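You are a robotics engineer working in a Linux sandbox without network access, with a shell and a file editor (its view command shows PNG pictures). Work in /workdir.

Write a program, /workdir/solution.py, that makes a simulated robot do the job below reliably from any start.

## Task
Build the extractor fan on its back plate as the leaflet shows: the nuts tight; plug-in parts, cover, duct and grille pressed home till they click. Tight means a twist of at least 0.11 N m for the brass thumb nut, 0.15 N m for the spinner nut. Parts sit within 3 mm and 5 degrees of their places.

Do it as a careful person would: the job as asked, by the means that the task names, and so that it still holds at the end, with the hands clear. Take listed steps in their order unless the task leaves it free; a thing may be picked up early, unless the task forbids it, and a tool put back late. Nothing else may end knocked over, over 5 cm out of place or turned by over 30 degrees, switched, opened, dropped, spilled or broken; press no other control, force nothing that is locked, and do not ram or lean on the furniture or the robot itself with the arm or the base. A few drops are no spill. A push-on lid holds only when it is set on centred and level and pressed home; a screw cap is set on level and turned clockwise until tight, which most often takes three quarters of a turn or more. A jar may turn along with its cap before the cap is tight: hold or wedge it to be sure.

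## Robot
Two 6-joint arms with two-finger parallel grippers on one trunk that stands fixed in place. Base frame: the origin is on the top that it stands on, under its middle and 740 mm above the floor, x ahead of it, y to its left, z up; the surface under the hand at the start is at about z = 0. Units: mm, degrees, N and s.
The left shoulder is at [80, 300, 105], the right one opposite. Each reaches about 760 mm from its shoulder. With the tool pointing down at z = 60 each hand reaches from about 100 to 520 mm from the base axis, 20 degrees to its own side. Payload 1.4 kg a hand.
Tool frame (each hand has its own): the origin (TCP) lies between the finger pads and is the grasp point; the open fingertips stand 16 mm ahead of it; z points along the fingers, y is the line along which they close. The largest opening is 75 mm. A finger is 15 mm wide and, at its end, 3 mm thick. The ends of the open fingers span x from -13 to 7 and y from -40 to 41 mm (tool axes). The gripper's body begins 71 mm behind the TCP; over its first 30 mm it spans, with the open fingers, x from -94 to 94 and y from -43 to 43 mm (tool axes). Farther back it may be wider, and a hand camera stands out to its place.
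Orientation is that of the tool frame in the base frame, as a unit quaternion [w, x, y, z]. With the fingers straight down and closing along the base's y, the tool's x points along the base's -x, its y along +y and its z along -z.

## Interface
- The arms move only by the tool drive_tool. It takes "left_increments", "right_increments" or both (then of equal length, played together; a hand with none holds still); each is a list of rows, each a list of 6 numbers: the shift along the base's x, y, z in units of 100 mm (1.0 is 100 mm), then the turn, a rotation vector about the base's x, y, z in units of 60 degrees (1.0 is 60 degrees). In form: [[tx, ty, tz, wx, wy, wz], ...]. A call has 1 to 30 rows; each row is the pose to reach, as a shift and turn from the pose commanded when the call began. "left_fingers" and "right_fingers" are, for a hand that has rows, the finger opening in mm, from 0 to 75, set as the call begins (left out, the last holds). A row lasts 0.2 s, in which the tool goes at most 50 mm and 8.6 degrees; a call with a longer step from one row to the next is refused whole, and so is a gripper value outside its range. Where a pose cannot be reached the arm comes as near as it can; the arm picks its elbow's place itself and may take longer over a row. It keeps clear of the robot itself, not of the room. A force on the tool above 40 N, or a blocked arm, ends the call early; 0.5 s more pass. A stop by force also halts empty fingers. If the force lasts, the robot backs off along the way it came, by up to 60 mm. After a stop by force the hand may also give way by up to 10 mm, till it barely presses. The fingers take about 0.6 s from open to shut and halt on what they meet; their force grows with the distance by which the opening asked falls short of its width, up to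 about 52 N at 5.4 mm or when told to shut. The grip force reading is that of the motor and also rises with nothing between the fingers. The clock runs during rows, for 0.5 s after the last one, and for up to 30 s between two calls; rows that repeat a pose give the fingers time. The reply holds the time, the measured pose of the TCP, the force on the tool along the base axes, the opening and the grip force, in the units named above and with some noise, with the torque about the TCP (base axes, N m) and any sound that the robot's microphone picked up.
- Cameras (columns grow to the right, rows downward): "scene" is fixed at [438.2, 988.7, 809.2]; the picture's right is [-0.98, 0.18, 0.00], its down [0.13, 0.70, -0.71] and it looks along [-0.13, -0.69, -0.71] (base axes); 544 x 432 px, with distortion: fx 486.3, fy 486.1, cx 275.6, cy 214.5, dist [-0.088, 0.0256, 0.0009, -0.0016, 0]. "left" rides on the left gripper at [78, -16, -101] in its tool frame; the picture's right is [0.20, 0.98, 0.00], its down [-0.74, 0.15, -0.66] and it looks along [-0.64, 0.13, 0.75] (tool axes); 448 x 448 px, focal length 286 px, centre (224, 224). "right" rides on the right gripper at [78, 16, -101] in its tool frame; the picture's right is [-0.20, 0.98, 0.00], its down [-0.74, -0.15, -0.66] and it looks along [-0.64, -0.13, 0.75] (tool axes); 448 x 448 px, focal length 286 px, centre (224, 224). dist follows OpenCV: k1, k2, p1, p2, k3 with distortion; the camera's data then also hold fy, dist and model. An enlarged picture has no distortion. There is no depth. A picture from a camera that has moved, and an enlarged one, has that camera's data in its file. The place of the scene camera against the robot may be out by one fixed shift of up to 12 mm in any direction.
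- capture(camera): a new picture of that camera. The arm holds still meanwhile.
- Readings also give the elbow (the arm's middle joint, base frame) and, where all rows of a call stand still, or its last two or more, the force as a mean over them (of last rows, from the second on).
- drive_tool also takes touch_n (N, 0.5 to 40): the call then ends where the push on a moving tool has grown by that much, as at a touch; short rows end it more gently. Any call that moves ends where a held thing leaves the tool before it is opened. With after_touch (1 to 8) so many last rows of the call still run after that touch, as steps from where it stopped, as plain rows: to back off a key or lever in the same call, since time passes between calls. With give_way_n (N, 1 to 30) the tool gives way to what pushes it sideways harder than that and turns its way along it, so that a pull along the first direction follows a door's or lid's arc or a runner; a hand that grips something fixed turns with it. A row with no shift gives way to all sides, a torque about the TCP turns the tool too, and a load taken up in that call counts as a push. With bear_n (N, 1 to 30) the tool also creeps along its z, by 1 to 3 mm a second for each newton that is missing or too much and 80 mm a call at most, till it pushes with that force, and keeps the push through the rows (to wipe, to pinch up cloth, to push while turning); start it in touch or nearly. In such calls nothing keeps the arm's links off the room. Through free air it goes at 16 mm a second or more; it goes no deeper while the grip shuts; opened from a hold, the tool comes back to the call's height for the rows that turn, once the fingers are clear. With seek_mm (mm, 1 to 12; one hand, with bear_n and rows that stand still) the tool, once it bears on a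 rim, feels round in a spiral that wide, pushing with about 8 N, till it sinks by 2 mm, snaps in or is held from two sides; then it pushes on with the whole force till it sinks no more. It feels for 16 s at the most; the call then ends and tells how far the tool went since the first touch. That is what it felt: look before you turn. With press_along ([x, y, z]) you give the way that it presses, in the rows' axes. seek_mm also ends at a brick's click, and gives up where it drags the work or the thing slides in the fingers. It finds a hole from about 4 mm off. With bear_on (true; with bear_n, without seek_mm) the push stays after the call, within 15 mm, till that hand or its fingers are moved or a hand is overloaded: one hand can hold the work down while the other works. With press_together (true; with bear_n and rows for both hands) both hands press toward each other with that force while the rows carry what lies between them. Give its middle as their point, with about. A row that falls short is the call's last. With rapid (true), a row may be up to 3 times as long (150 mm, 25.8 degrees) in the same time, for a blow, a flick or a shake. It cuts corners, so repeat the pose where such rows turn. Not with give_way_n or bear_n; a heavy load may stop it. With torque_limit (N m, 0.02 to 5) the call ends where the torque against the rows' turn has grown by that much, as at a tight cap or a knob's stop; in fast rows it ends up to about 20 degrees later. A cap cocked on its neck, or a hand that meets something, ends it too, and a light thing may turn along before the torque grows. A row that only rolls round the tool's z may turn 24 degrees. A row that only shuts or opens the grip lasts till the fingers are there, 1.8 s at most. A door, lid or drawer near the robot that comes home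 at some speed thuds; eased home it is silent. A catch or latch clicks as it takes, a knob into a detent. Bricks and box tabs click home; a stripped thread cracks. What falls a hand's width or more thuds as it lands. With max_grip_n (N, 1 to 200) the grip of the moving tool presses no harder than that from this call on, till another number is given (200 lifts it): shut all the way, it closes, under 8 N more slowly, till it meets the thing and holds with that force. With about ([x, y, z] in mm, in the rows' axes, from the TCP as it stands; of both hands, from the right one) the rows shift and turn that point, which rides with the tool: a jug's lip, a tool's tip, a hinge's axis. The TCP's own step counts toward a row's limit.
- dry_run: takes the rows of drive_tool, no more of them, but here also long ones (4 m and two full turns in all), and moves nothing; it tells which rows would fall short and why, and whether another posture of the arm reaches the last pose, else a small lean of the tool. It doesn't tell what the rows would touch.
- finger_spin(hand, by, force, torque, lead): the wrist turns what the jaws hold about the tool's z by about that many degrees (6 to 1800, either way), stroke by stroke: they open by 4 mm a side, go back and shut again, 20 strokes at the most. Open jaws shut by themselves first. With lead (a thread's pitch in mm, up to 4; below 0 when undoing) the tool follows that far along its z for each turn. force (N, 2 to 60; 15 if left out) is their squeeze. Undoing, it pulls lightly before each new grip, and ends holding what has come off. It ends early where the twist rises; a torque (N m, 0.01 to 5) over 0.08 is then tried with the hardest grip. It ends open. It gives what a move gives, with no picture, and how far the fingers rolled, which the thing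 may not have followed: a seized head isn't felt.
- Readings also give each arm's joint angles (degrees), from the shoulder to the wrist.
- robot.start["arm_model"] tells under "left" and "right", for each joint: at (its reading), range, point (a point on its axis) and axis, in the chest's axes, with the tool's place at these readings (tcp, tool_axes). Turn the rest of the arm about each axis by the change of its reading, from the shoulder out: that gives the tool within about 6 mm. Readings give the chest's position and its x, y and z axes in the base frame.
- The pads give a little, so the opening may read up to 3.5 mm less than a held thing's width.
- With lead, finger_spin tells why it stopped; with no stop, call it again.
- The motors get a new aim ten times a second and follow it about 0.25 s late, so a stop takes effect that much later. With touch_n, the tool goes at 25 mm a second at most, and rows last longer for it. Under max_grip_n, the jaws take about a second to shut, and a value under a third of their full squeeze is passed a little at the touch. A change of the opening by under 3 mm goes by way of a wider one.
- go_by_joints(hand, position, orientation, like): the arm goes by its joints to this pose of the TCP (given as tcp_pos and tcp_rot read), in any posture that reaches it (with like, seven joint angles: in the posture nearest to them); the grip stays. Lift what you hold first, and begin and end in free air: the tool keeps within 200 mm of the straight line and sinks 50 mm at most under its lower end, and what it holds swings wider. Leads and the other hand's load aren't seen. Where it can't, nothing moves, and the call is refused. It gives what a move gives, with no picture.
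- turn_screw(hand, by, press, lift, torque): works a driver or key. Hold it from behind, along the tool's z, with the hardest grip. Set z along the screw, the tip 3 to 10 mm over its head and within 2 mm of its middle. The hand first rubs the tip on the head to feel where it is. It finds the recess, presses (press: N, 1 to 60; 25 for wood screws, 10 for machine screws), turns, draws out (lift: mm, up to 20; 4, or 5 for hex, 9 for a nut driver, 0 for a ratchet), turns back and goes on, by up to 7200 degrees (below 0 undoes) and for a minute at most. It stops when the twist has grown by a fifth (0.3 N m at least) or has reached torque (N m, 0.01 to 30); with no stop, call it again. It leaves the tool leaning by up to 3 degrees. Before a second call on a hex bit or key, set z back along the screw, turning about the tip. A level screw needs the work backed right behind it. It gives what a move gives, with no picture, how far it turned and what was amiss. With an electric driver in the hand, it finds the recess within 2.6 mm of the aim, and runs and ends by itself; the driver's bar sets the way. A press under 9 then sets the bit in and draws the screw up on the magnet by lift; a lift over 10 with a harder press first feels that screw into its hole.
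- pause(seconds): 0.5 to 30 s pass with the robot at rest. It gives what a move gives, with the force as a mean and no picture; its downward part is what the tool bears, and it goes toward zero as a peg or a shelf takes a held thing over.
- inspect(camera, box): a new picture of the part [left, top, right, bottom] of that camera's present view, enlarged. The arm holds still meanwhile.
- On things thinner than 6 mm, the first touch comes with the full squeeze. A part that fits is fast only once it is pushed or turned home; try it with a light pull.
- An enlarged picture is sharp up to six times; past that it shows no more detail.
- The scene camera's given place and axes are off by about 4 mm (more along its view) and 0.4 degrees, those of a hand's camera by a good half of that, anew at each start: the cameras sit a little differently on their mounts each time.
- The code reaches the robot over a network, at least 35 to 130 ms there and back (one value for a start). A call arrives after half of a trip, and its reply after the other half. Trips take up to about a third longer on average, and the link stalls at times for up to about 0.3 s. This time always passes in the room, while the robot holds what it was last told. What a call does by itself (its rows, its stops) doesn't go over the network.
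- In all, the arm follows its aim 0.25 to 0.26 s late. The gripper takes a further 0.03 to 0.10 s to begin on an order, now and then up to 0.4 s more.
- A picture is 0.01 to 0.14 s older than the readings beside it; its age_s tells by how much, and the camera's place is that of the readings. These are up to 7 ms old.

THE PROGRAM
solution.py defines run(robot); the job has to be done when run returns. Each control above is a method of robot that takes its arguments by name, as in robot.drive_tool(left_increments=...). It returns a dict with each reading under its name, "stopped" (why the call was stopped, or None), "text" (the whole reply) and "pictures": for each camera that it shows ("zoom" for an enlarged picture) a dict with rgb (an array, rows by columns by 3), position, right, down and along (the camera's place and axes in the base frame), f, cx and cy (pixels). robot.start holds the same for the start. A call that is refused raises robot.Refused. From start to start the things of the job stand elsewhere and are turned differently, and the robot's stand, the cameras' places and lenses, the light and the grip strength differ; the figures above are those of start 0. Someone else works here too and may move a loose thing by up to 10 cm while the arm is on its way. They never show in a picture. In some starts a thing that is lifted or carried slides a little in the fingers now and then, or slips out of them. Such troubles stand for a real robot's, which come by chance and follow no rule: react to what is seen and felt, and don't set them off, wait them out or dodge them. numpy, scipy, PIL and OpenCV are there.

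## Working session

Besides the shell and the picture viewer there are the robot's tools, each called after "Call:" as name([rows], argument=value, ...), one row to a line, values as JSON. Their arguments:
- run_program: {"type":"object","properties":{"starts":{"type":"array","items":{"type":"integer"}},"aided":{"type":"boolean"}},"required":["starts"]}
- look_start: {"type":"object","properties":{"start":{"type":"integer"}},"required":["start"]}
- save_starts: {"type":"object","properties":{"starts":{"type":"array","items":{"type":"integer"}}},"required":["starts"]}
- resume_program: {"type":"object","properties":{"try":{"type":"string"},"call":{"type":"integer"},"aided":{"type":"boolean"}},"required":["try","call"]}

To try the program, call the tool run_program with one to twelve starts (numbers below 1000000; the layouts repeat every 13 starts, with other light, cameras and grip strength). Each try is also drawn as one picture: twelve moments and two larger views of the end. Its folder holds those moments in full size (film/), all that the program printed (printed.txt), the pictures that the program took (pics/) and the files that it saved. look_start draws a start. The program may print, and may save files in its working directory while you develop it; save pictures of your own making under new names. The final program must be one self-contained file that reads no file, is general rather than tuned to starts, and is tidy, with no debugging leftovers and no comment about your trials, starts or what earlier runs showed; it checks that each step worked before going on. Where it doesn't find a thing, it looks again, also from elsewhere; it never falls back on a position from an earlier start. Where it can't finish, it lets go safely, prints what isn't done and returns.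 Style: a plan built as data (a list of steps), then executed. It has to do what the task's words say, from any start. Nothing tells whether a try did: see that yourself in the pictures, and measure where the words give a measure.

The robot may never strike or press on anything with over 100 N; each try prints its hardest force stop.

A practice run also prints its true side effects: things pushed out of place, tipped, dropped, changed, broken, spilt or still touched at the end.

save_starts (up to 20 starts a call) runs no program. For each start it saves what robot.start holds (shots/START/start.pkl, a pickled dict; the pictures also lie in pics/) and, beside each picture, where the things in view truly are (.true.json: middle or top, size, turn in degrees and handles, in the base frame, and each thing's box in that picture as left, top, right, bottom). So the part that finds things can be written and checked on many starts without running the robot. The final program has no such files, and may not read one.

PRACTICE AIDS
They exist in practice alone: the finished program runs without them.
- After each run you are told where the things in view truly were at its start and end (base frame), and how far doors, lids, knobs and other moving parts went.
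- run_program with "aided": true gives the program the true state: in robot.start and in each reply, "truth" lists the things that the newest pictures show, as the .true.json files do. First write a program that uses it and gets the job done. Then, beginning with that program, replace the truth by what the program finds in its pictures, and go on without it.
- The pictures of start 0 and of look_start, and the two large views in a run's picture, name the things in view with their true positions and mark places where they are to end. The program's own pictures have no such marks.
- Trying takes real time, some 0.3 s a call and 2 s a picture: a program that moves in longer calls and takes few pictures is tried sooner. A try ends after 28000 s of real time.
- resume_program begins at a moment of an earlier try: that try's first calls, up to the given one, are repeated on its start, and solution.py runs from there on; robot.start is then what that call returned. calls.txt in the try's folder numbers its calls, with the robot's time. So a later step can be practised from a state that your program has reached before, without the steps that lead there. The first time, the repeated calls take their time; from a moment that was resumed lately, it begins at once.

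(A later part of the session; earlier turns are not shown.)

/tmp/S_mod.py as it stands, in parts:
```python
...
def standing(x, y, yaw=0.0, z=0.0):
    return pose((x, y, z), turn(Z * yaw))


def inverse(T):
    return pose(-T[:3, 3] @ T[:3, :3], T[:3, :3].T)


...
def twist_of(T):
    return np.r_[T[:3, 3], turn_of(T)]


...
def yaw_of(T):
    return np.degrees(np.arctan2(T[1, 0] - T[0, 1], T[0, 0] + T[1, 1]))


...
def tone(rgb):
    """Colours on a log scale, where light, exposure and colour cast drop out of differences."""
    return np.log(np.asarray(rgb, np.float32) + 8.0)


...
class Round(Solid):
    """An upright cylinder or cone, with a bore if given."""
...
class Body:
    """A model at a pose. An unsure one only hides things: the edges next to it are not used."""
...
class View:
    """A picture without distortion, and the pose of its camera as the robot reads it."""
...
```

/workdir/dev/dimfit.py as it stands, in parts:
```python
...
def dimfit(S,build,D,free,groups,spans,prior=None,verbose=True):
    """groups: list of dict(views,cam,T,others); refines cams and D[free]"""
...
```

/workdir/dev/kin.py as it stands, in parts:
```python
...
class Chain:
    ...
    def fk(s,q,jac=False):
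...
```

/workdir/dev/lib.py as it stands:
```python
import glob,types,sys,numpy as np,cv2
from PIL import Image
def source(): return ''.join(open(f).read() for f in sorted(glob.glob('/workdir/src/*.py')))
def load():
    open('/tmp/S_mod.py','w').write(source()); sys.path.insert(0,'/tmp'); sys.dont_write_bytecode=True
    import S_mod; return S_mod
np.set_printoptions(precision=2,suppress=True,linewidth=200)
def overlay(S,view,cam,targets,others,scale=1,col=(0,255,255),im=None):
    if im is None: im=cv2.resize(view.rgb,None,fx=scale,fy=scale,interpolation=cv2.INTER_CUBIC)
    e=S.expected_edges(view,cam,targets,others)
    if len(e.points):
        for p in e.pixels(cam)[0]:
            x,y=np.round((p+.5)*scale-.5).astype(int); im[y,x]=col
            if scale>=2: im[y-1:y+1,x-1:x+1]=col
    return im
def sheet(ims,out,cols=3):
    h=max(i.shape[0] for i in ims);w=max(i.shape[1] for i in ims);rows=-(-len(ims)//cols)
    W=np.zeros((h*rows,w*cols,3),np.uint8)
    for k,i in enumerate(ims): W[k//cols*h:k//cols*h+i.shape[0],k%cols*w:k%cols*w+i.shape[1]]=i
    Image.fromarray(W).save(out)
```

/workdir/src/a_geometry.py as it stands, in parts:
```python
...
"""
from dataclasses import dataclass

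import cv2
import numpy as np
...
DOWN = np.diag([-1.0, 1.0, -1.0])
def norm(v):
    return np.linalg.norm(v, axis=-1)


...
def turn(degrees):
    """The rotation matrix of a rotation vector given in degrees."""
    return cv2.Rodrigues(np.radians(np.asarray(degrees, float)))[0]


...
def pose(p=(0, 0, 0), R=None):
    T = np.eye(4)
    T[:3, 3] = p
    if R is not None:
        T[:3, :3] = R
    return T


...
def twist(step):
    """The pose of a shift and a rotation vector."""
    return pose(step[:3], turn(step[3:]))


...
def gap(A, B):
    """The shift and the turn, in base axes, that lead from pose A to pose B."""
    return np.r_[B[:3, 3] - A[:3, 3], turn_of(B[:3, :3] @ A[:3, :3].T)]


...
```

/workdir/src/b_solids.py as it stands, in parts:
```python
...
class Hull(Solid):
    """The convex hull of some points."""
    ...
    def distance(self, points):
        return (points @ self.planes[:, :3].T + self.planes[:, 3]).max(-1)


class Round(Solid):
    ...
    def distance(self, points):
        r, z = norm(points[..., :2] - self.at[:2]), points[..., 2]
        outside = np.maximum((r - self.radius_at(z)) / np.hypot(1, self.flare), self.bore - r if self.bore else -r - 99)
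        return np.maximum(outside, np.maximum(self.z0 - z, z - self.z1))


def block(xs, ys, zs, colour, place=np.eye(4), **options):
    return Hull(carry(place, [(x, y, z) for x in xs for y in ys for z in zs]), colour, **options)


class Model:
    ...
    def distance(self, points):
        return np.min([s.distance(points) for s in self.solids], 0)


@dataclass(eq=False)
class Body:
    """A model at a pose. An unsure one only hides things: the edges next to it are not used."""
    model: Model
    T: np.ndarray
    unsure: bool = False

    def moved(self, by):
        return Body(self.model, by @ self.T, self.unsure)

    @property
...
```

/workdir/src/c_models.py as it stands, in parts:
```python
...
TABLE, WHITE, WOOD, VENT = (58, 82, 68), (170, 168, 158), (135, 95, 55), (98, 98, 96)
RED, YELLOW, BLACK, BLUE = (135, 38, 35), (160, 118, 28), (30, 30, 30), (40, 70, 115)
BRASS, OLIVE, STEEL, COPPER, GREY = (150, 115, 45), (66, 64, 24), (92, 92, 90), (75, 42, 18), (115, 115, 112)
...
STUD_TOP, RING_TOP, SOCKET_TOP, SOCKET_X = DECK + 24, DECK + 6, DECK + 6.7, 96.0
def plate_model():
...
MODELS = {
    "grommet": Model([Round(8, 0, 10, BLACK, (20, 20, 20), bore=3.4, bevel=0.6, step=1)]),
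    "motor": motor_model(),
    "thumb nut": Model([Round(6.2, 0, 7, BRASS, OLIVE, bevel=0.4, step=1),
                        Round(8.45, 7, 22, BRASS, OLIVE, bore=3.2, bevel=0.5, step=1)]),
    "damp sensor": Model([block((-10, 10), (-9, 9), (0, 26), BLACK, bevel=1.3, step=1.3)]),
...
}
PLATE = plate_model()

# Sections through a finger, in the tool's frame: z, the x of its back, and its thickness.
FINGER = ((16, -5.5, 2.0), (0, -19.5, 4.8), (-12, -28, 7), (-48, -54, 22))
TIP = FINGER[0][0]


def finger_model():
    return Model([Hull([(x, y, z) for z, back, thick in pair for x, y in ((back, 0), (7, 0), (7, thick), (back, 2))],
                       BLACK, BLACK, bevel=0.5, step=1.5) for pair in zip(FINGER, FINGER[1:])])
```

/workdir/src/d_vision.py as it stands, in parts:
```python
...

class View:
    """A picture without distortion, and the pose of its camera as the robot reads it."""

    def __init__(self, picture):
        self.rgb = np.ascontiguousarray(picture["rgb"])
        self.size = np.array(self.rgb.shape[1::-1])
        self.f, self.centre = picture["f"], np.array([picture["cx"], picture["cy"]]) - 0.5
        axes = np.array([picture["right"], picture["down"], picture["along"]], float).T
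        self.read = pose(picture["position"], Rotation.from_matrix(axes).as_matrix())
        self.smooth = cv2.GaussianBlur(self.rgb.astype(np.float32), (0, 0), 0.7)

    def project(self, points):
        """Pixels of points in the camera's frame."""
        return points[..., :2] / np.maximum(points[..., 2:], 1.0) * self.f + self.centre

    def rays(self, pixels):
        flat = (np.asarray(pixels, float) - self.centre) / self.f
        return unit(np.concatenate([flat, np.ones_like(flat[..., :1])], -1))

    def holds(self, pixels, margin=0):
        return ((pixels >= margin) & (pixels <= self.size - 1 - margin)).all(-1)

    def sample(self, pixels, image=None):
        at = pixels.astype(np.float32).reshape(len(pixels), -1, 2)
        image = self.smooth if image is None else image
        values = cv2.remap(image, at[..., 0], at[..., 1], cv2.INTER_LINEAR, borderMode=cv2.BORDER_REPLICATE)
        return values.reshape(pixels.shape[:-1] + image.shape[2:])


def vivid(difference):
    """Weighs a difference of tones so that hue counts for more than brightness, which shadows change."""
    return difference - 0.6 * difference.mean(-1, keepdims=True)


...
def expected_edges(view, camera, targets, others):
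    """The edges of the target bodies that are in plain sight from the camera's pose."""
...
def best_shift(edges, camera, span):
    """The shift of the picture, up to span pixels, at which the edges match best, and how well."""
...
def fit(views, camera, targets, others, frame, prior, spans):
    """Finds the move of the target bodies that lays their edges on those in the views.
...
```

View /tmp/b.png

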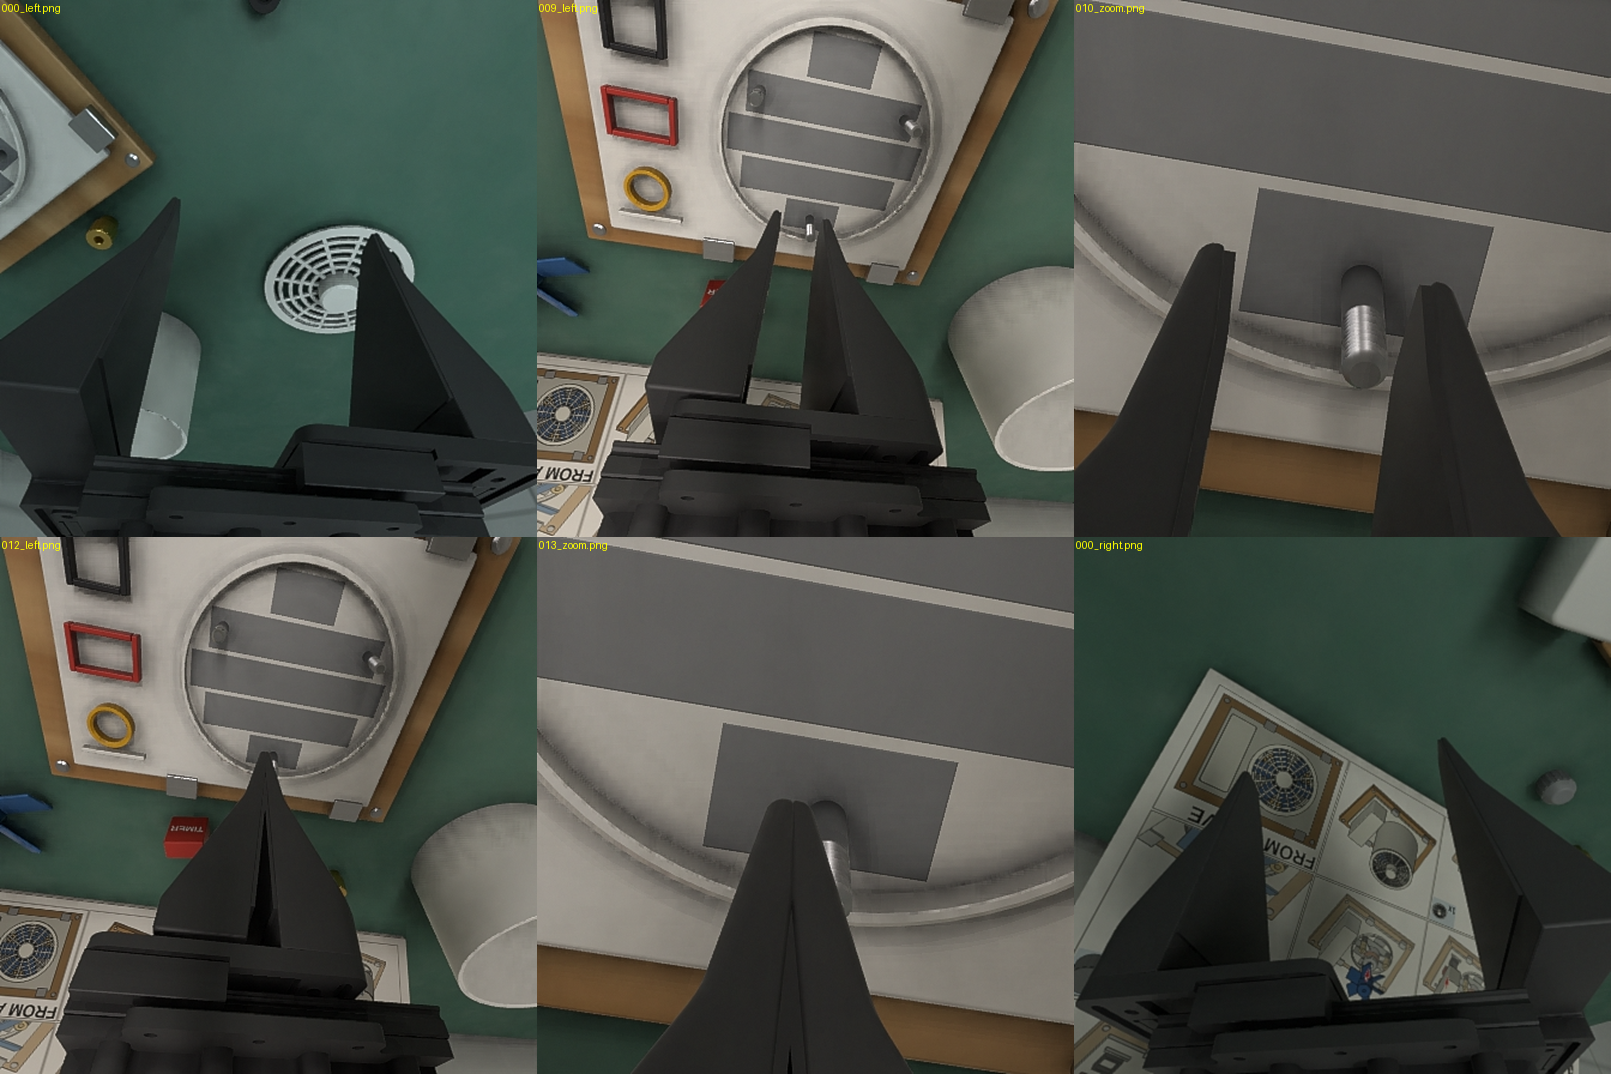

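```bash
cd /workdir; python3 - <<'E'
s=open('src/c_models.py').read()
s=s[:s.index('def finger_model')]
s+='''def finger_solids(opening):
    return [Hull([(x, sign * (opening / 2 + y), z) for z, back, thick in pair
                  for x, y in ((back, 0), (7, 0), (7, thick), (back, 2))], BLACK, BLACK, bevel=0.5, step=1.5)
            for pair in zip(FINGER, FINGER[1:]) for sign in (-1, 1)]


@lru_cache(None)
def hand_model(opening):
    wide = opening / 2 + 25
    return Model(finger_solids(opening)
                 + [block((-60, 7), (sign * opening / 2, sign * wide), (-62, -48), BLACK, traced=False) for sign in (-1, 1)]
                 + [block((-94, -5), (-max(wide, 43), max(wide, 43)), (-101, -52), BLACK, traced=False)])
'''
open('src/c_models.py','w').write(s)
s=open('src/a_geometry.py').read()
s=s.replace("from dataclasses import dataclass\n","from dataclasses import dataclass\nfrom functools import cached_property, lru_cache\n")
open('src/a_geometry.py','w').write(s)
s=open('src/b_solids.py').read()
s=s.replace('''        return np.min([s.distance(points) for s in self.solids], 0)
''','''        return np.min([s.distance(points) for s in self.solids], 0)

    @cached_property
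    def cloud(self):
        """Points all over the surface."""
        spacing = np.clip(self.reach / 7, 3, 10)
        grid = np.stack(np.meshgrid(*[np.linspace(a + 0.01, b - 0.01, int((b - a) / spacing) + 2)
                                      for a, b in zip(self.low, self.high)]), -1).reshape(-1, 3)
        depth = -self.distance(grid)
        points = np.concatenate([s.corners for s in self.solids] + [s.edges[:, 0] for s in self.solids]
                                + [grid[(depth > 0) & (depth < spacing / 2)]])
        return points[np.unique(np.round(points / spacing * 1.5), axis=0, return_index=True)[1]]
''')
open('src/b_solids.py','w').write(s)
E
cat > src/e_arm.py <<'E'


# ---------------------------------------------------------------------------------------------- arms

LIMITS = np.array([[-148, 173], [-88, 118], [2, 175], [-88, 88], [2, 178], [-118, 118]], float)
UPPER_ARM, FOREARM, FOREARM_ANGLE, WRIST_DROP = 264.0, np.hypot(245, 60), np.degrees(np.arctan2(245, 60)), 74.0
WRIST_TO_TCP = np.array([44.0, 0.0, 166.26])
MOUNTS = {"left": twist([78.18, -16.14, -99.42, -34.37, -27.98, 74.69]),
          "right": twist([78.18, 16.12, -99.92, -29.53, -36.18, 96.82])}

# Friction leaves each joint this far short of its aim. A pulse, a one-row jerk of the aim, moves it by
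# PULSE_GAIN times what the pulse has beyond PULSE_START (backward, forward).
FRICTION = np.array([0.45, 1.1, 0.75, 0.7, 0.65, 0.5])
PULSE_START = np.array([[0.65, 0.65], [2.2, 2.0], [1.55, 1.07], [1.1, 1.1], [1.0, 1.0], [0.9, 0.9]])
PULSE_GAIN = np.array([0.3, 0.55, 0.55, 0.36, 0.38, 0.38])

# What readings leave out: joint offsets, the sag of joints 2 to 5 under weight, and a twist of the camera's mount.
FLAW_MEAN = np.zeros(16)
FLAW_SPREAD = np.r_[[2.0] * 6, [2.0] * 4, [2.0] * 3, [0.2] * 3]


def upright(degrees):
    """The direction in the arm's plane, as (outward, upward), that leans by so much from the vertical."""
    a = np.radians(degrees)
    return np.array([np.sin(a), np.cos(a)])


class Chain:
    """The geometry of one arm with its flaws: where the hand truly is at given readings of the joints."""

    def __init__(self, name, flaws=np.zeros(16)):
        self.name, self.flaws = name, flaws
        self.side = 1 if name == "left" else -1
        self.base = np.array([60.0, 300.0 * self.side, 0.0])
        self.mount = MOUNTS[name] @ twist(flaws[10:])

    def bones(self, q):
        """Shoulder, elbow, wrist joint and wrist middle in the arm's plane, and the hand's turn against that plane."""
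        pitch = q[1] + q[2] + q[3] - 180
        points = np.cumsum([(20, 105), UPPER_ARM * upright(q[1]), FOREARM * upright(q[1] + q[2] - 90 + FOREARM_ANGLE),
                            -WRIST_DROP * upright(pitch)], 0)
        return points, turn(Y * pitch) @ turn(X * self.side * (q[4] - 90)) @ turn(Z * self.side * q[5]) @ DOWN

    def slack(self, q):
        """By how much the joints truly stand beyond their readings."""
        points, R = self.bones(q)
        shoulder, elbow, joint, middle = points[:, 0]
        hand = middle + 60 * R[0, 2]
        loads = [0, elbow + 1.3 * joint + 0.9 * hand - 3.2 * shoulder, 1.3 * joint + 0.9 * hand - 2.2 * elbow,
                 0.9 * hand + 0.4 * middle - 1.3 * joint, -54 * self.side * R[1, 2], 0]
        return self.flaws[:6] + np.r_[0, self.flaws[6:10], 0] * loads / 1000

    def skeleton(self, q):
        """The true points of the joints, and the true pose of the tool."""
        q = q + self.slack(q)
        points, R = self.bones(q)
        swing = turn(-Z * self.side * q[0])
        points = self.base + points @ np.array([swing[:, 0], Z])
        return points, pose(points[-1] + swing @ R @ WRIST_TO_TCP, swing @ R)

    def tool(self, q):
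        return self.skeleton(q)[1]

    def camera(self, q):
        return self.tool(q) @ self.mount

    def jacobian(self, q, point=np.zeros(3)):
        """The shift and turn of a point of the tool for one degree of each joint."""
        here = self.tool(q) @ pose(point)
        return np.stack([gap(here, self.tool(q + 0.01 * d) @ pose(point)) * 100 for d in np.eye(6)], 1)

    def solve(self, T, margin=2.0):
        """The joint readings that bring the tool to T, or None if they would come within margin of a limit."""
        middle = T[:3, 3] - T[:3, :3] @ WRIST_TO_TCP - self.base
        azimuth = np.degrees(np.arctan2(middle[1], middle[0]))
        M = turn(-Z * azimuth) @ T[:3, :3] @ DOWN
        pitch, lean, roll = np.degrees([np.arctan2(M[0, 2], M[2, 2]), -np.arcsin(np.clip(M[1, 2], -1, 1)),
                                        np.arctan2(M[1, 0], M[1, 1])])
        span = np.array([norm(middle[:2]) - 20, middle[2] - 105]) + WRIST_DROP * upright(pitch)
        length = norm(span)
        if not 40 < length < UPPER_ARM + FOREARM - 2:
            return None
        direction = np.degrees(np.arctan2(*span))
        upper, fore = (np.degrees(np.arccos((length ** 2 + a * a - b * b) / (2 * a * length)))
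                       for a, b in ((UPPER_ARM, FOREARM), (FOREARM, UPPER_ARM)))
        q2, q3 = direction - upper, upper + fore + 90 - FOREARM_ANGLE
        true = np.array([-self.side * azimuth, q2, q3, pitch + 180 - q2 - q3, 90 + self.side * lean, self.side * roll])
        q = true - self.slack(true - self.slack(true - self.flaws[:6]))
        return q if ((q > LIMITS[:, 0] + margin) & (q < LIMITS[:, 1] - margin)).all() else None


class Arm:
    """Moves one arm by joint angles, and makes up for the friction in its joints."""

    def __init__(self, robot, name):
        self.robot, self.name = robot, name
        self.ideal, self.chain = Chain(name), Chain(name, FLAW_MEAN)
        self.pulse_start = PULSE_START.copy()
        self.held = None
        self.note(robot.start)
        self.aim, self.aim_known = self.q, False

    def note(self, reply):
        """Takes in the readings; the finer reading of the tool's place sharpens those of the joints."""
        self.reply = reply
        q = np.delete(reply[f"{self.name}_joint angles"], 2)
        J = self.ideal.jacobian(q)[:3]
        miss = np.array(reply[f"{self.name}_tcp_pos"]) - self.ideal.tool(q)[:3, 3]
        self.q = q + J.T @ np.linalg.solve(J @ J.T + 4 * np.eye(3), miss)
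        self.opening = reply[f"{self.name}_grip_width"]
        return reply

    @property
    def tool(self):
        return self.chain.tool(self.q)

    @property
    def camera(self):
        return self.chain.camera(self.q)

    def picture(self, box=None):
        if box is None:
            return View(self.note(self.robot.capture(camera=self.name))["pictures"][self.name])
        return View(self.note(self.robot.inspect(camera=self.name, box=box))["pictures"]["zoom"])

    def drive(self, aims, fingers=None, **options):
        """Plays joint aims as rows. Gives the reason of an early stop, or None."""
        for first in range(0, len(aims), 30):
            origin = self.ideal.tool(self.aim)
            rows = [gap(origin, self.ideal.tool(q)) / np.repeat([100, 60], 3) for q in aims[first:first + 30]]
            orders = {f"{self.name}_increments": np.round(rows, 6).tolist()}
            if fingers is not None:
                orders[f"{self.name}_fingers"] = float(np.clip(fingers, 0, 75))
            reply = self.note(self.robot.drive_tool(**orders, **options))
            self.aim = aims[first + len(rows) - 1]
            if reply["stopped"] or "bear_n" in options:
                self.aim, self.aim_known = self.q, False
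                return reply["stopped"]
        return None

    def anchor(self):
        """Makes the aim known again after a call that changed it by itself. The hand must be in free air."""
        if not self.aim_known:
            q = np.clip(self.q, LIMITS[:, 0] + 0.5, LIMITS[:, 1] - 0.5)
            T = self.ideal.tool(q)
            self.note(self.robot.go_by_joints(hand=self.name, position=T[:3, 3].tolist(), like=np.insert(q, 2, 0).tolist(),
                                              orientation=np.roll(Rotation.from_matrix(T[:3, :3]).as_quat(), 1).tolist()))
            self.aim, self.aim_known = q, True

    def rows_along(self, path, speed):
        """Aims that follow a path of joint angles, easing in and out, at most speed mm a row."""
        path = np.array(path)
        poses = [self.ideal.tool(q) for q in path]
        steps = np.array([gap(A, B) for A, B in zip(poses, poses[1:])])
        effort = np.maximum(norm(steps[:, :3]) / speed, norm(steps[:, 3:]) / min(5.0, speed / 3))
        effort = np.r_[0, np.cumsum(np.maximum(effort, abs(np.diff(path, axis=0)).max(1) / 7) + 1e-9)]
        count = int(effort[-1] + 2.5)
        ramp = np.minimum(np.arange(count) + 0.7, count - np.arange(count) - 0.5).clip(0, 2.5)
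        times = np.r_[0, np.cumsum(ramp)] / ramp.sum() * effort[-1]
        aims = np.stack([np.interp(times, effort, joint) for joint in path.T], 1)
        lead = FRICTION * np.clip(np.diff(aims, axis=0) / 0.02, -1, 1)
        return list(np.clip(aims[1:] + lead, LIMITS[:, 0] + 0.3, LIMITS[:, 1] - 0.3))

    def follow(self, path, speed=36.0, **options):
        rows = self.rows_along([self.q, *path], speed)
        return self.drive(rows + [rows[-1]] * 2 + [path[-1]], **options)

    def pulse(self, step):
        """Moves the joints by a small step, and learns how hard a pulse each one needs."""
        before, joints, way = self.q, np.arange(6), (step > 0).astype(int)
        size = self.pulse_start[joints, way] + np.minimum(abs(step) / PULSE_GAIN, 2.2)
        jerk = np.clip(before + np.sign(step) * size, LIMITS[:, 0] + 0.3, LIMITS[:, 1] - 0.3)
        self.drive([jerk, before + np.clip(step, -0.8, 0.8)])
        short = (np.minimum(abs(step), 2.2 * PULSE_GAIN) - np.sign(step) * (self.q - before)) * (step != 0)
        self.pulse_start[joints, way] += 0.4 * np.clip(short / PULSE_GAIN, -0.6, 0.6)
        self.pulse_start = np.clip(self.pulse_start, 0.5 * PULSE_START, 1.5 * PULSE_START)

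    def grip(self, opening, rows=3, **options):
        return self.drive([self.aim] * rows, fingers=opening, **options)
E
cat > dev/t8.py <<'E'
from lib import *; S=load()
import kin,time,pickle
rng=np.random.default_rng(0)
for n,s in(('left',1),('right',-1)):
    c=S.Chain(n); k=kin.Chain(s); f=S.Chain(n,rng.normal(size=16))
    for _ in range(3):
        q=np.array([0,20,90,60,90,0])+rng.uniform(-25,25,6)
        print(abs(c.tool(q)-k.fk(q)).max(),abs(c.solve(c.tool(q))-q).max(),abs(f.solve(f.tool(q))-q).max())
t=time.time(); [f.tool(q) for _ in range(1000)]; print(time.time()-t)
t=time.time(); T=f.tool(q); [f.solve(T) for _ in range(1000)]; print(time.time()-t)
print(len(S.hand_model(40).cloud),{k:len(m.cloud) for k,m in S.MODELS.items()})
for i in range(13):
    d=pickle.load(open(f'../shots/{i}/start.pkl','rb'))
    for n in('left','right'):
        q=np.delete(d['arm_model'][n]['at'],2); print(S.Chain(n).tool(q)[:3,3]-d[n+'_tcp_pos'],S.Chain(n).camera(q)[:3,3]-d['pictures'][n]['position'],end=' ')
    print()
E
cd dev; python3 t8.py
```

```text
1.7053025658242404e-13 5.684341886080802e-14 0.00027027710245519643
5.684341886080802e-14 1.4210854715202004e-14 0.0001375277040089884
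1.7053025658242404e-13 2.842170943040401e-14 0.00012894442064848022
8.526512829121202e-14 1.4210854715202004e-14 0.0002263957302730546
2.5579538487363607e-13 1.4210854715202004e-14 0.00021448128413226186
2.842170943040401e-14 1.4210854715202004e-14 0.00026672742648514713
0.38409423828125
0.41555237770080566
674 {'grommet': 156, 'motor': 220, 'thumb nut': 200, 'damp sensor': 384, 'timer': 454, 'capacitor': 128, 'cover': 340, 'impeller': 358, 'spinner nut': 264, 'duct': 212, 'grille': 818}
[ 0.1   0.24 -0.1 ] [-0.41  0.1  -0.01] [-0.01 -0.13 -0.21] [-0.49 -0.29  0.12] 
[ 0.04 -0.04  0.18] [ 0.08  0.44 -0.11] [-0.13 -0.08 -0.05] [-0.02  0.45 -0.17] 
[-0.02 -0.02 -0.06] [0.15 0.34 0.12] [-0.    0.14  0.12] [-0.01  0.64  0.05] 
[ 0.2  -0.06  0.08] [ 0.14 -0.51 -0.18] [-0.02 -0.16  0.09] [ 0.24 -0.46 -0.09] 
[ 0.09 -0.    0.04] [0.3  0.09 0.01] [-0.1   0.15 -0.13] [0.08 0.56 0.  ] 
[-0.12 -0.05  0.02] [-0.04 -0.38  0.11] [ 0.01  0.12 -0.09] [ 0.42 -0.69 -0.1 ] 
[-0.35 -0.02  0.08] [-0.47  0.29 -0.08] [-0.13 -0.15  0.09] [-0.59 -0.43 -0.03] 
[ 0.12 -0.1  -0.11] [0.16 0.46 0.07] [-0.03  0.13  0.11] [-0.03  0.47 -0.13] 
[-0.15  0.24  0.2 ] [-0.3   0.05 -0.11] [-0.09 -0.13  0.09] [-0.29 -0.25 -0.14] 
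[-0.1   0.13  0.06] [0.24 0.34 0.01] [-0.04  0.04  0.05] [ 0.09  0.3  -0.08] 
[ 0.07 -0.05 -0.07] [-0.12 -0.29  0.08] [ 0.11 -0.05 -0.18] [ 0.03 -0.74  0.16] 
[-0.11  0.11 -0.13] [ 0.07  0.34 -0.26] [ 0.    0.01 -0.12] [ 0.15  0.42 -0.24] 
[ 0.22  0.01 -0.11] [-0.37 -0.17  0.03] [ 0.08  0.19 -0.3 ] [ 0.35 -0.79  0.54] 
```

```bash
cd /workdir/dev; cat dimfit.py; cat > t9.py <<'E'
from dimfit import *; S=load()
import pickle,json
from types import SimpleNamespace as N
def leaflet(S,d):
    d=N(**d)
    return S.Model([S.Hull([(x,y+t,z) for x in(-d.w,d.w) for y,z in((d.y0,d.z0),(d.y1,d.z1)) for t in(0,4)],S.WHITE,S.WHITE,step=8),
       S.block((-d.bw,d.bw),(d.y0+3,d.by),(0,3),S.WHITE,step=8)])
D=dict(w=210,y0=-96,z0=1,y1=30,z1=264,bw=190,by=96)
G=[]
for i in range(13):
    d=pickle.load(open(f'../shots/{i}/start.pkl','rb')); p=dict(d['pictures']['scene'])
    T=[t for t in json.load(open(f'../shots/{i}/pics/000_scene.true.json'))['things'] if 'leaflet' in t['name']]
    if not T: continue
    K=np.array([[p['f'],0,p['cx']-.5],[0,p['fy'],p['cy']-.5],[0,0,1]]); K2=K.copy(); K2[1,1]=p['f']
    p['rgb']=cv2.undistort(np.ascontiguousarray(p['rgb']),K,np.array(p['dist']),None,K2); v=S.View(p)
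    G.append(dict(views=[v],cam=v.read,T=S.standing(*T[0]['centre'][:2],T[0]['yaw']),prior=[6,6,6,.4,.4,.6]))
D=dimfit(S,leaflet,D,'w y0 y1 z1 bw by'.split(),G,[20,15,10,8,5,5,4,4],verbose=False)
sheet([overlay(S,g['views'][0],g['cam'],[S.Body(leaflet(S,D),g['T'])],[],1,(255,0,0)) for g in G],'/tmp/a.png',4)
E
python3 t9.py
```

```text
from lib import *
def dimfit(S,build,D,free,groups,spans,prior=None,verbose=True):
    """groups: list of dict(views,cam,T,others); refines cams and D[free]"""
    D=dict(D); D0=dict(D)
    for span in spans:
        M=build(S,D); Ms=[build(S,{**D,k:D[k]+1e-3}) for k in free]
        n=len(free)+6*len(groups); Js=[];rs=[];ws=[];wd=[];no=[]
        for gi,g in enumerate(groups):
            cam=g['cam']; B=S.Body(M,g['T']); eye=cam[:3,3]
            P0=S.edge_points(B,eye)[0]; Pk=[S.edge_points(S.Body(m,g['T']),eye)[0] for m in Ms]
            for v in g['views']:
                e=S.expected_edges(v,cam,[B],g.get('others',[]))
                if not len(e.points): continue
                scale=v.f/np.median(S.norm(e.points-eye)); reach=np.clip(span*scale,2.5,40)
                seen,nr,clear=S.trace(e,cam,reach)
                res=lambda P,c=cam:((v.project(S.carry(S.inverse(c),P))-seen)*nr).sum(1)
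                r=res(e.points); J=np.zeros((len(r),n))
                for k,P in enumerate(Pk):
                    if len(P)==len(P0):
                        j=(res(P[e.source])-r)/1e-3; J[:,k]=np.where(abs(j)<50*scale,j,0)
                    elif verbose: print('skip',free[k])
                for k in range(6): J[:,len(free)+6*gi+k]=(res(e.points,cam@S.twist(np.eye(6)[k]*1e-3))-r)/1e-3
                Js.append(J);rs.append(r);ws.append(e.weight*clear);wd.append(np.full(len(r),reach));no.append(np.full(len(r),max(.5,.12*scale)))
        J,r,w,wd,no=map(np.concatenate,(Js,rs,ws,wd,no)); x=np.zeros(n)
        pri=np.r_[np.full(len(free),1/2.**2),np.concatenate([1/np.array(g.get('prior',[10,10,10,3,3,3]))**2 for g in groups])]
        for sh in(1,.7,.5,.35,.25):
            m=r+J@x; t=w/(1+(m/np.maximum(wd*sh,1.5*no))**2)**2/(4*no**2)
            H=J.T@(J*t[:,None])+np.diag(pri); x-=np.linalg.solve(H,J.T@(t*m)+pri*x)
        for k,name in enumerate(free): D[name]+=x[k]
        for gi,g in enumerate(groups): g['cam']=g['cam']@S.twist(x[len(free)+6*gi:][:6])
        m=r+J@x; match=(w*(abs(m)<2.5*no)).sum()/w.sum()
    sd=np.sqrt(np.diag(np.linalg.inv(H)))
    print('match %.2f'%match,' '.join('%s=%.2f(%.2f)'%(k,D[k],sd[i]) for i,k in enumerate(free)))
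    return D
match 0.97 w=210.91(0.33) y0=-96.61(1.12) y1=41.11(1.20) z1=239.96(0.70) bw=211.96(0.48) by=92.59(1.37)
```

View /tmp/a.png

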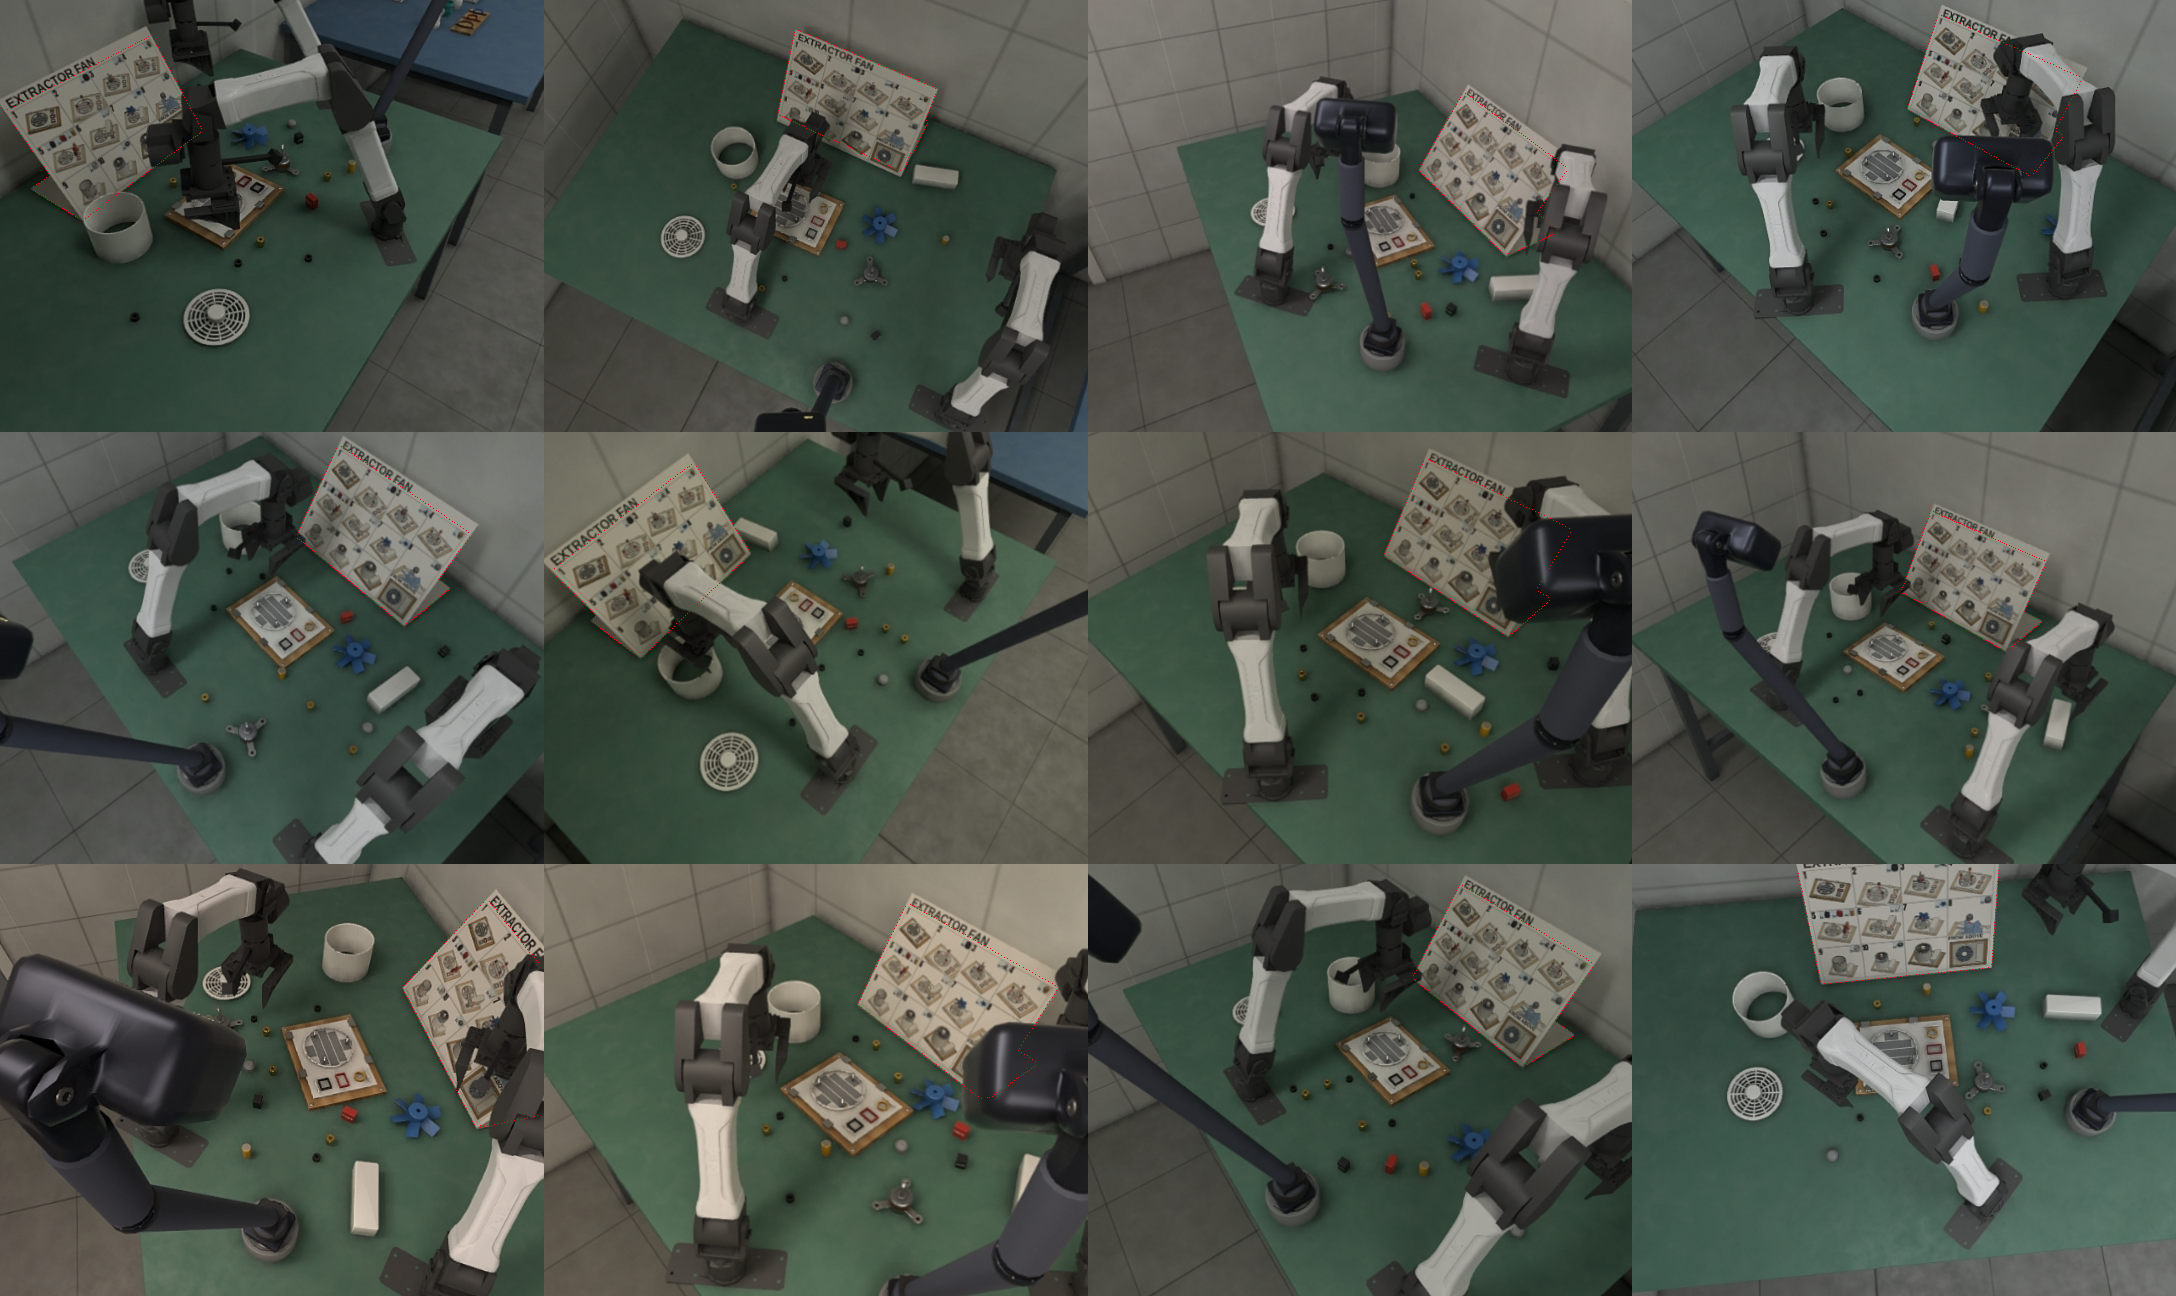

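```bash
cd /workdir; python3 - <<'E'
s=open('src/c_models.py').read()
s=s.replace('''PLATE = plate_model()
''','''PLATE = plate_model()
LEAFLET = Model([Hull([(x, y + back, z) for x in (-210, 210) for y, z in ((-96.5, 0), (55, 265)) for back in (0, 4)],
                      WHITE, WHITE, step=6), block((-210, 210), (-94, 96.5), (0, 3), WHITE, step=6)])
MAST = Model([Round(48, 0, 40, GREY), Round(36, 40, 110, BLACK),
              Hull([(x + dx, dy, z) for x, z in ((0, 100), (-110, 480)) for dx in (-26, 26) for dy in (-26, 26)], BLACK)])
ARM_FOOT = Model([block((-42, 42), (-102, 102), (0, 6), BLACK), Round(52, 6, 140, BLACK)])
''')
open('src/c_models.py','w').write(s)

s=open('src/d_vision.py').read()
s=s.replace('''class View:
''','''# Hues as the logs of red and of blue over green, less those of the table.
HUES = {"table": (0.0, 0.0), "grey": (0.31, 0.13), "red": (1.2, 0.12), "yellow": (0.5, -0.85), "wood": (0.64, -0.3),
        "blue": (-0.15, 0.58)}


class View:
''')
s=s.replace('''

def vivid(''','''
    @cached_property
    def hues(self):
        """A mask for each hue; the green table shows the colour cast of the picture."""
        tones = tone(self.smooth)
        chroma = tones[..., ::2] - tones[..., 1:2]
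        green = (chroma[..., 0] < -0.18) & (chroma[..., 1] < 0.05) & (chroma[..., 1] > -0.5) & (tones[..., 1] > 3.7)
        table = np.median(chroma[green], 0) if green.mean() > 0.02 else tone(TABLE)[::2] - tone(TABLE)[1]
        nearest = np.argmin([norm(chroma - table - hue) for hue in HUES.values()], 0)
        return {name: nearest == k for k, name in enumerate(HUES)}

    def spot(self, camera, pixels, z):
        """Where the rays through some pixels meet the level z."""
        rays = self.rays(pixels) @ camera[:3, :3].T
        return camera[:3, 3] + rays * ((z - camera[2, 3]) / np.minimum(rays[..., 2], -0.01))[..., None]


def patches(mask, least):
    """The pixels of each connected patch of a mask that has at least so many."""
    count, labels, stats, _ = cv2.connectedComponentsWithStats(mask.astype(np.uint8))
    return [np.argwhere(labels == k)[:, ::-1] for k in range(1, count) if stats[k, cv2.CC_STAT_AREA] >= least]


def vivid(''')
open('src/d_vision.py','w').write(s)
E
cat > src/f_gauge.py <<'E'


# ---------------------------------------------------------------------------------------------- calibration

@dataclass
class Sighting:
    """A camera's pose in the plate's frame, as fitted to a picture taken at the joint readings q."""
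    arm: Arm
    q: np.ndarray
    camera: np.ndarray
    spread: np.ndarray
    match: float


def hand_body(camera, mount, opening):
    return Body(hand_model(round(opening)), camera @ inverse(mount), unsure=True)


def plate_guesses(view, camera):
    """Poses of the plate that pairs of red and yellow patches suggest."""
    def middles(hue):
        outlines = [view.spot(camera, p, SOCKET_TOP - 2)[:, :2] for p in patches(view.hues[hue], 15)]
        return [np.array(cv2.minAreaRect(o.astype(np.float32))[0]) for o in outlines]

    guesses = []
    for red in middles("red"):
        for yellow in middles("yellow"):
            if 30 < norm(yellow - red) < 52:
                yaw = np.degrees(np.arctan2(*(yellow - red)[::-1])) - 90
                guesses.append(standing(*red, yaw) @ standing(-SOCKET_X, 0))
    return guesses


def acquire_plate(view, camera, mount, opening):
    """The camera's pose in the plate's frame, found from a rough pose. Gives None if the plate is not seen."""
    plate, tries = [Body(PLATE, np.eye(4))], []
    for guess in plate_guesses(view, camera):
        for yaw in (0, -4, 4, -8, 8):
            rough = standing(SOCKET_X, 0, yaw) @ standing(-SOCKET_X, 0) @ inverse(guess) @ camera
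            edges = expected_edges(view, rough, plate, [hand_body(rough, mount, opening)])
            if len(edges.points) > 150:
                shift, merit = best_shift(edges, rough, 12)
                tries.append((merit, rough @ pose(R=turn(np.degrees([shift[1], -shift[0], 0]) / view.f))))
    for _, rough in sorted(tries, key=lambda t: -t[0])[:3]:
        result = fit([view], rough, plate, [hand_body(rough, mount, opening)], np.eye(4), [20, 20, 20, 4, 4, 4],
                     [10, 7, 5, 3, 2, 1])
        if result.match > 0.7 and result.count > 150:
            return inverse(result.move) @ rough, result
    return None


class Gauge:
    """Finds the flaws of both arms, and the pose of the plate, from all sightings of the plate."""

    NOISE = np.array([0.5, 0.5, 0.5, 0.12, 0.12, 0.12])

    def __init__(self, arms):
        self.arms, self.sightings, self.plate = arms, [], None
        self.mounts = {arm: (FLAW_MEAN[10:], FLAW_SPREAD[10:]) for arm in arms}

    def misses(self, state):
        to_plate = inverse(standing(*state[:3]))
        chains = {arm: Chain(arm.name, flaws) for arm, flaws in zip(self.arms, state[3:].reshape(-1, 16))}
        misses = [(chain.flaws - np.r_[FLAW_MEAN[:10], self.mounts[arm][0]]) / np.r_[FLAW_SPREAD[:10], self.mounts[arm][1]]
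                  for arm, chain in chains.items()]
        misses += [twist_of(to_plate @ chains[s.arm].camera(s.q) @ inverse(s.camera)) / np.hypot(s.spread, self.NOISE)
                   for s in self.sightings]
        return np.concatenate(misses)

    def solve(self):
        if self.plate is None:
            first = self.sightings[0]
            self.plate = first.arm.chain.camera(first.q) @ inverse(first.camera)
        state = np.concatenate([self.plate[:2, 3], [yaw_of(self.plate)]] + [arm.chain.flaws for arm in self.arms])
        state = least_squares(self.misses, state, loss="soft_l1", f_scale=2.0, max_nfev=12, diff_step=None, ftol=1e-3).x
        self.plate = standing(*state[:3])
        for arm, flaws in zip(self.arms, state[3:].reshape(-1, 16)):
            arm.chain = Chain(arm.name, flaws)
        return state
E
cat > dev/t10.py <<'E'
from lib import *; S=load()
import time
c=S.Chain('left')
# which vertical / tilted poses are reachable high up
for z in(150,175,200,230):
  for yaw in(0,90):
    for tilt in(0,10,20):
        ok=[]
        for r in range(40,600,10):
            T=S.pose((60+r,300,z),S.turn(-S.Y*tilt)@S.turn(S.Z*yaw)@S.DOWN); q=c.solve(T,4)
            if q is not None: ok.append(r)
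        print(z,yaw,tilt,ok[:1],ok[-1:])
E
cd dev; python3 t10.py
```

```text
150 0 0 [150] [300]
150 0 10 [110] [410]
150 0 20 [90] [480]
150 90 0 [190] [340]
150 90 10 [140] [460]
150 90 20 [120] [530]
175 0 0 [] []
175 0 10 [150] [370]
175 0 20 [110] [460]
175 90 0 [] []
175 90 10 [170] [420]
175 90 20 [140] [510]
200 0 0 [] []
200 0 10 [230] [280]
200 0 20 [140] [430]
200 90 0 [] []
200 90 10 [240] [360]
200 90 20 [160] [490]
230 0 0 [] []
230 0 10 [] []
230 0 20 [200] [370]
230 90 0 [] []
230 90 10 [] []
230 90 20 [210] [440]
```

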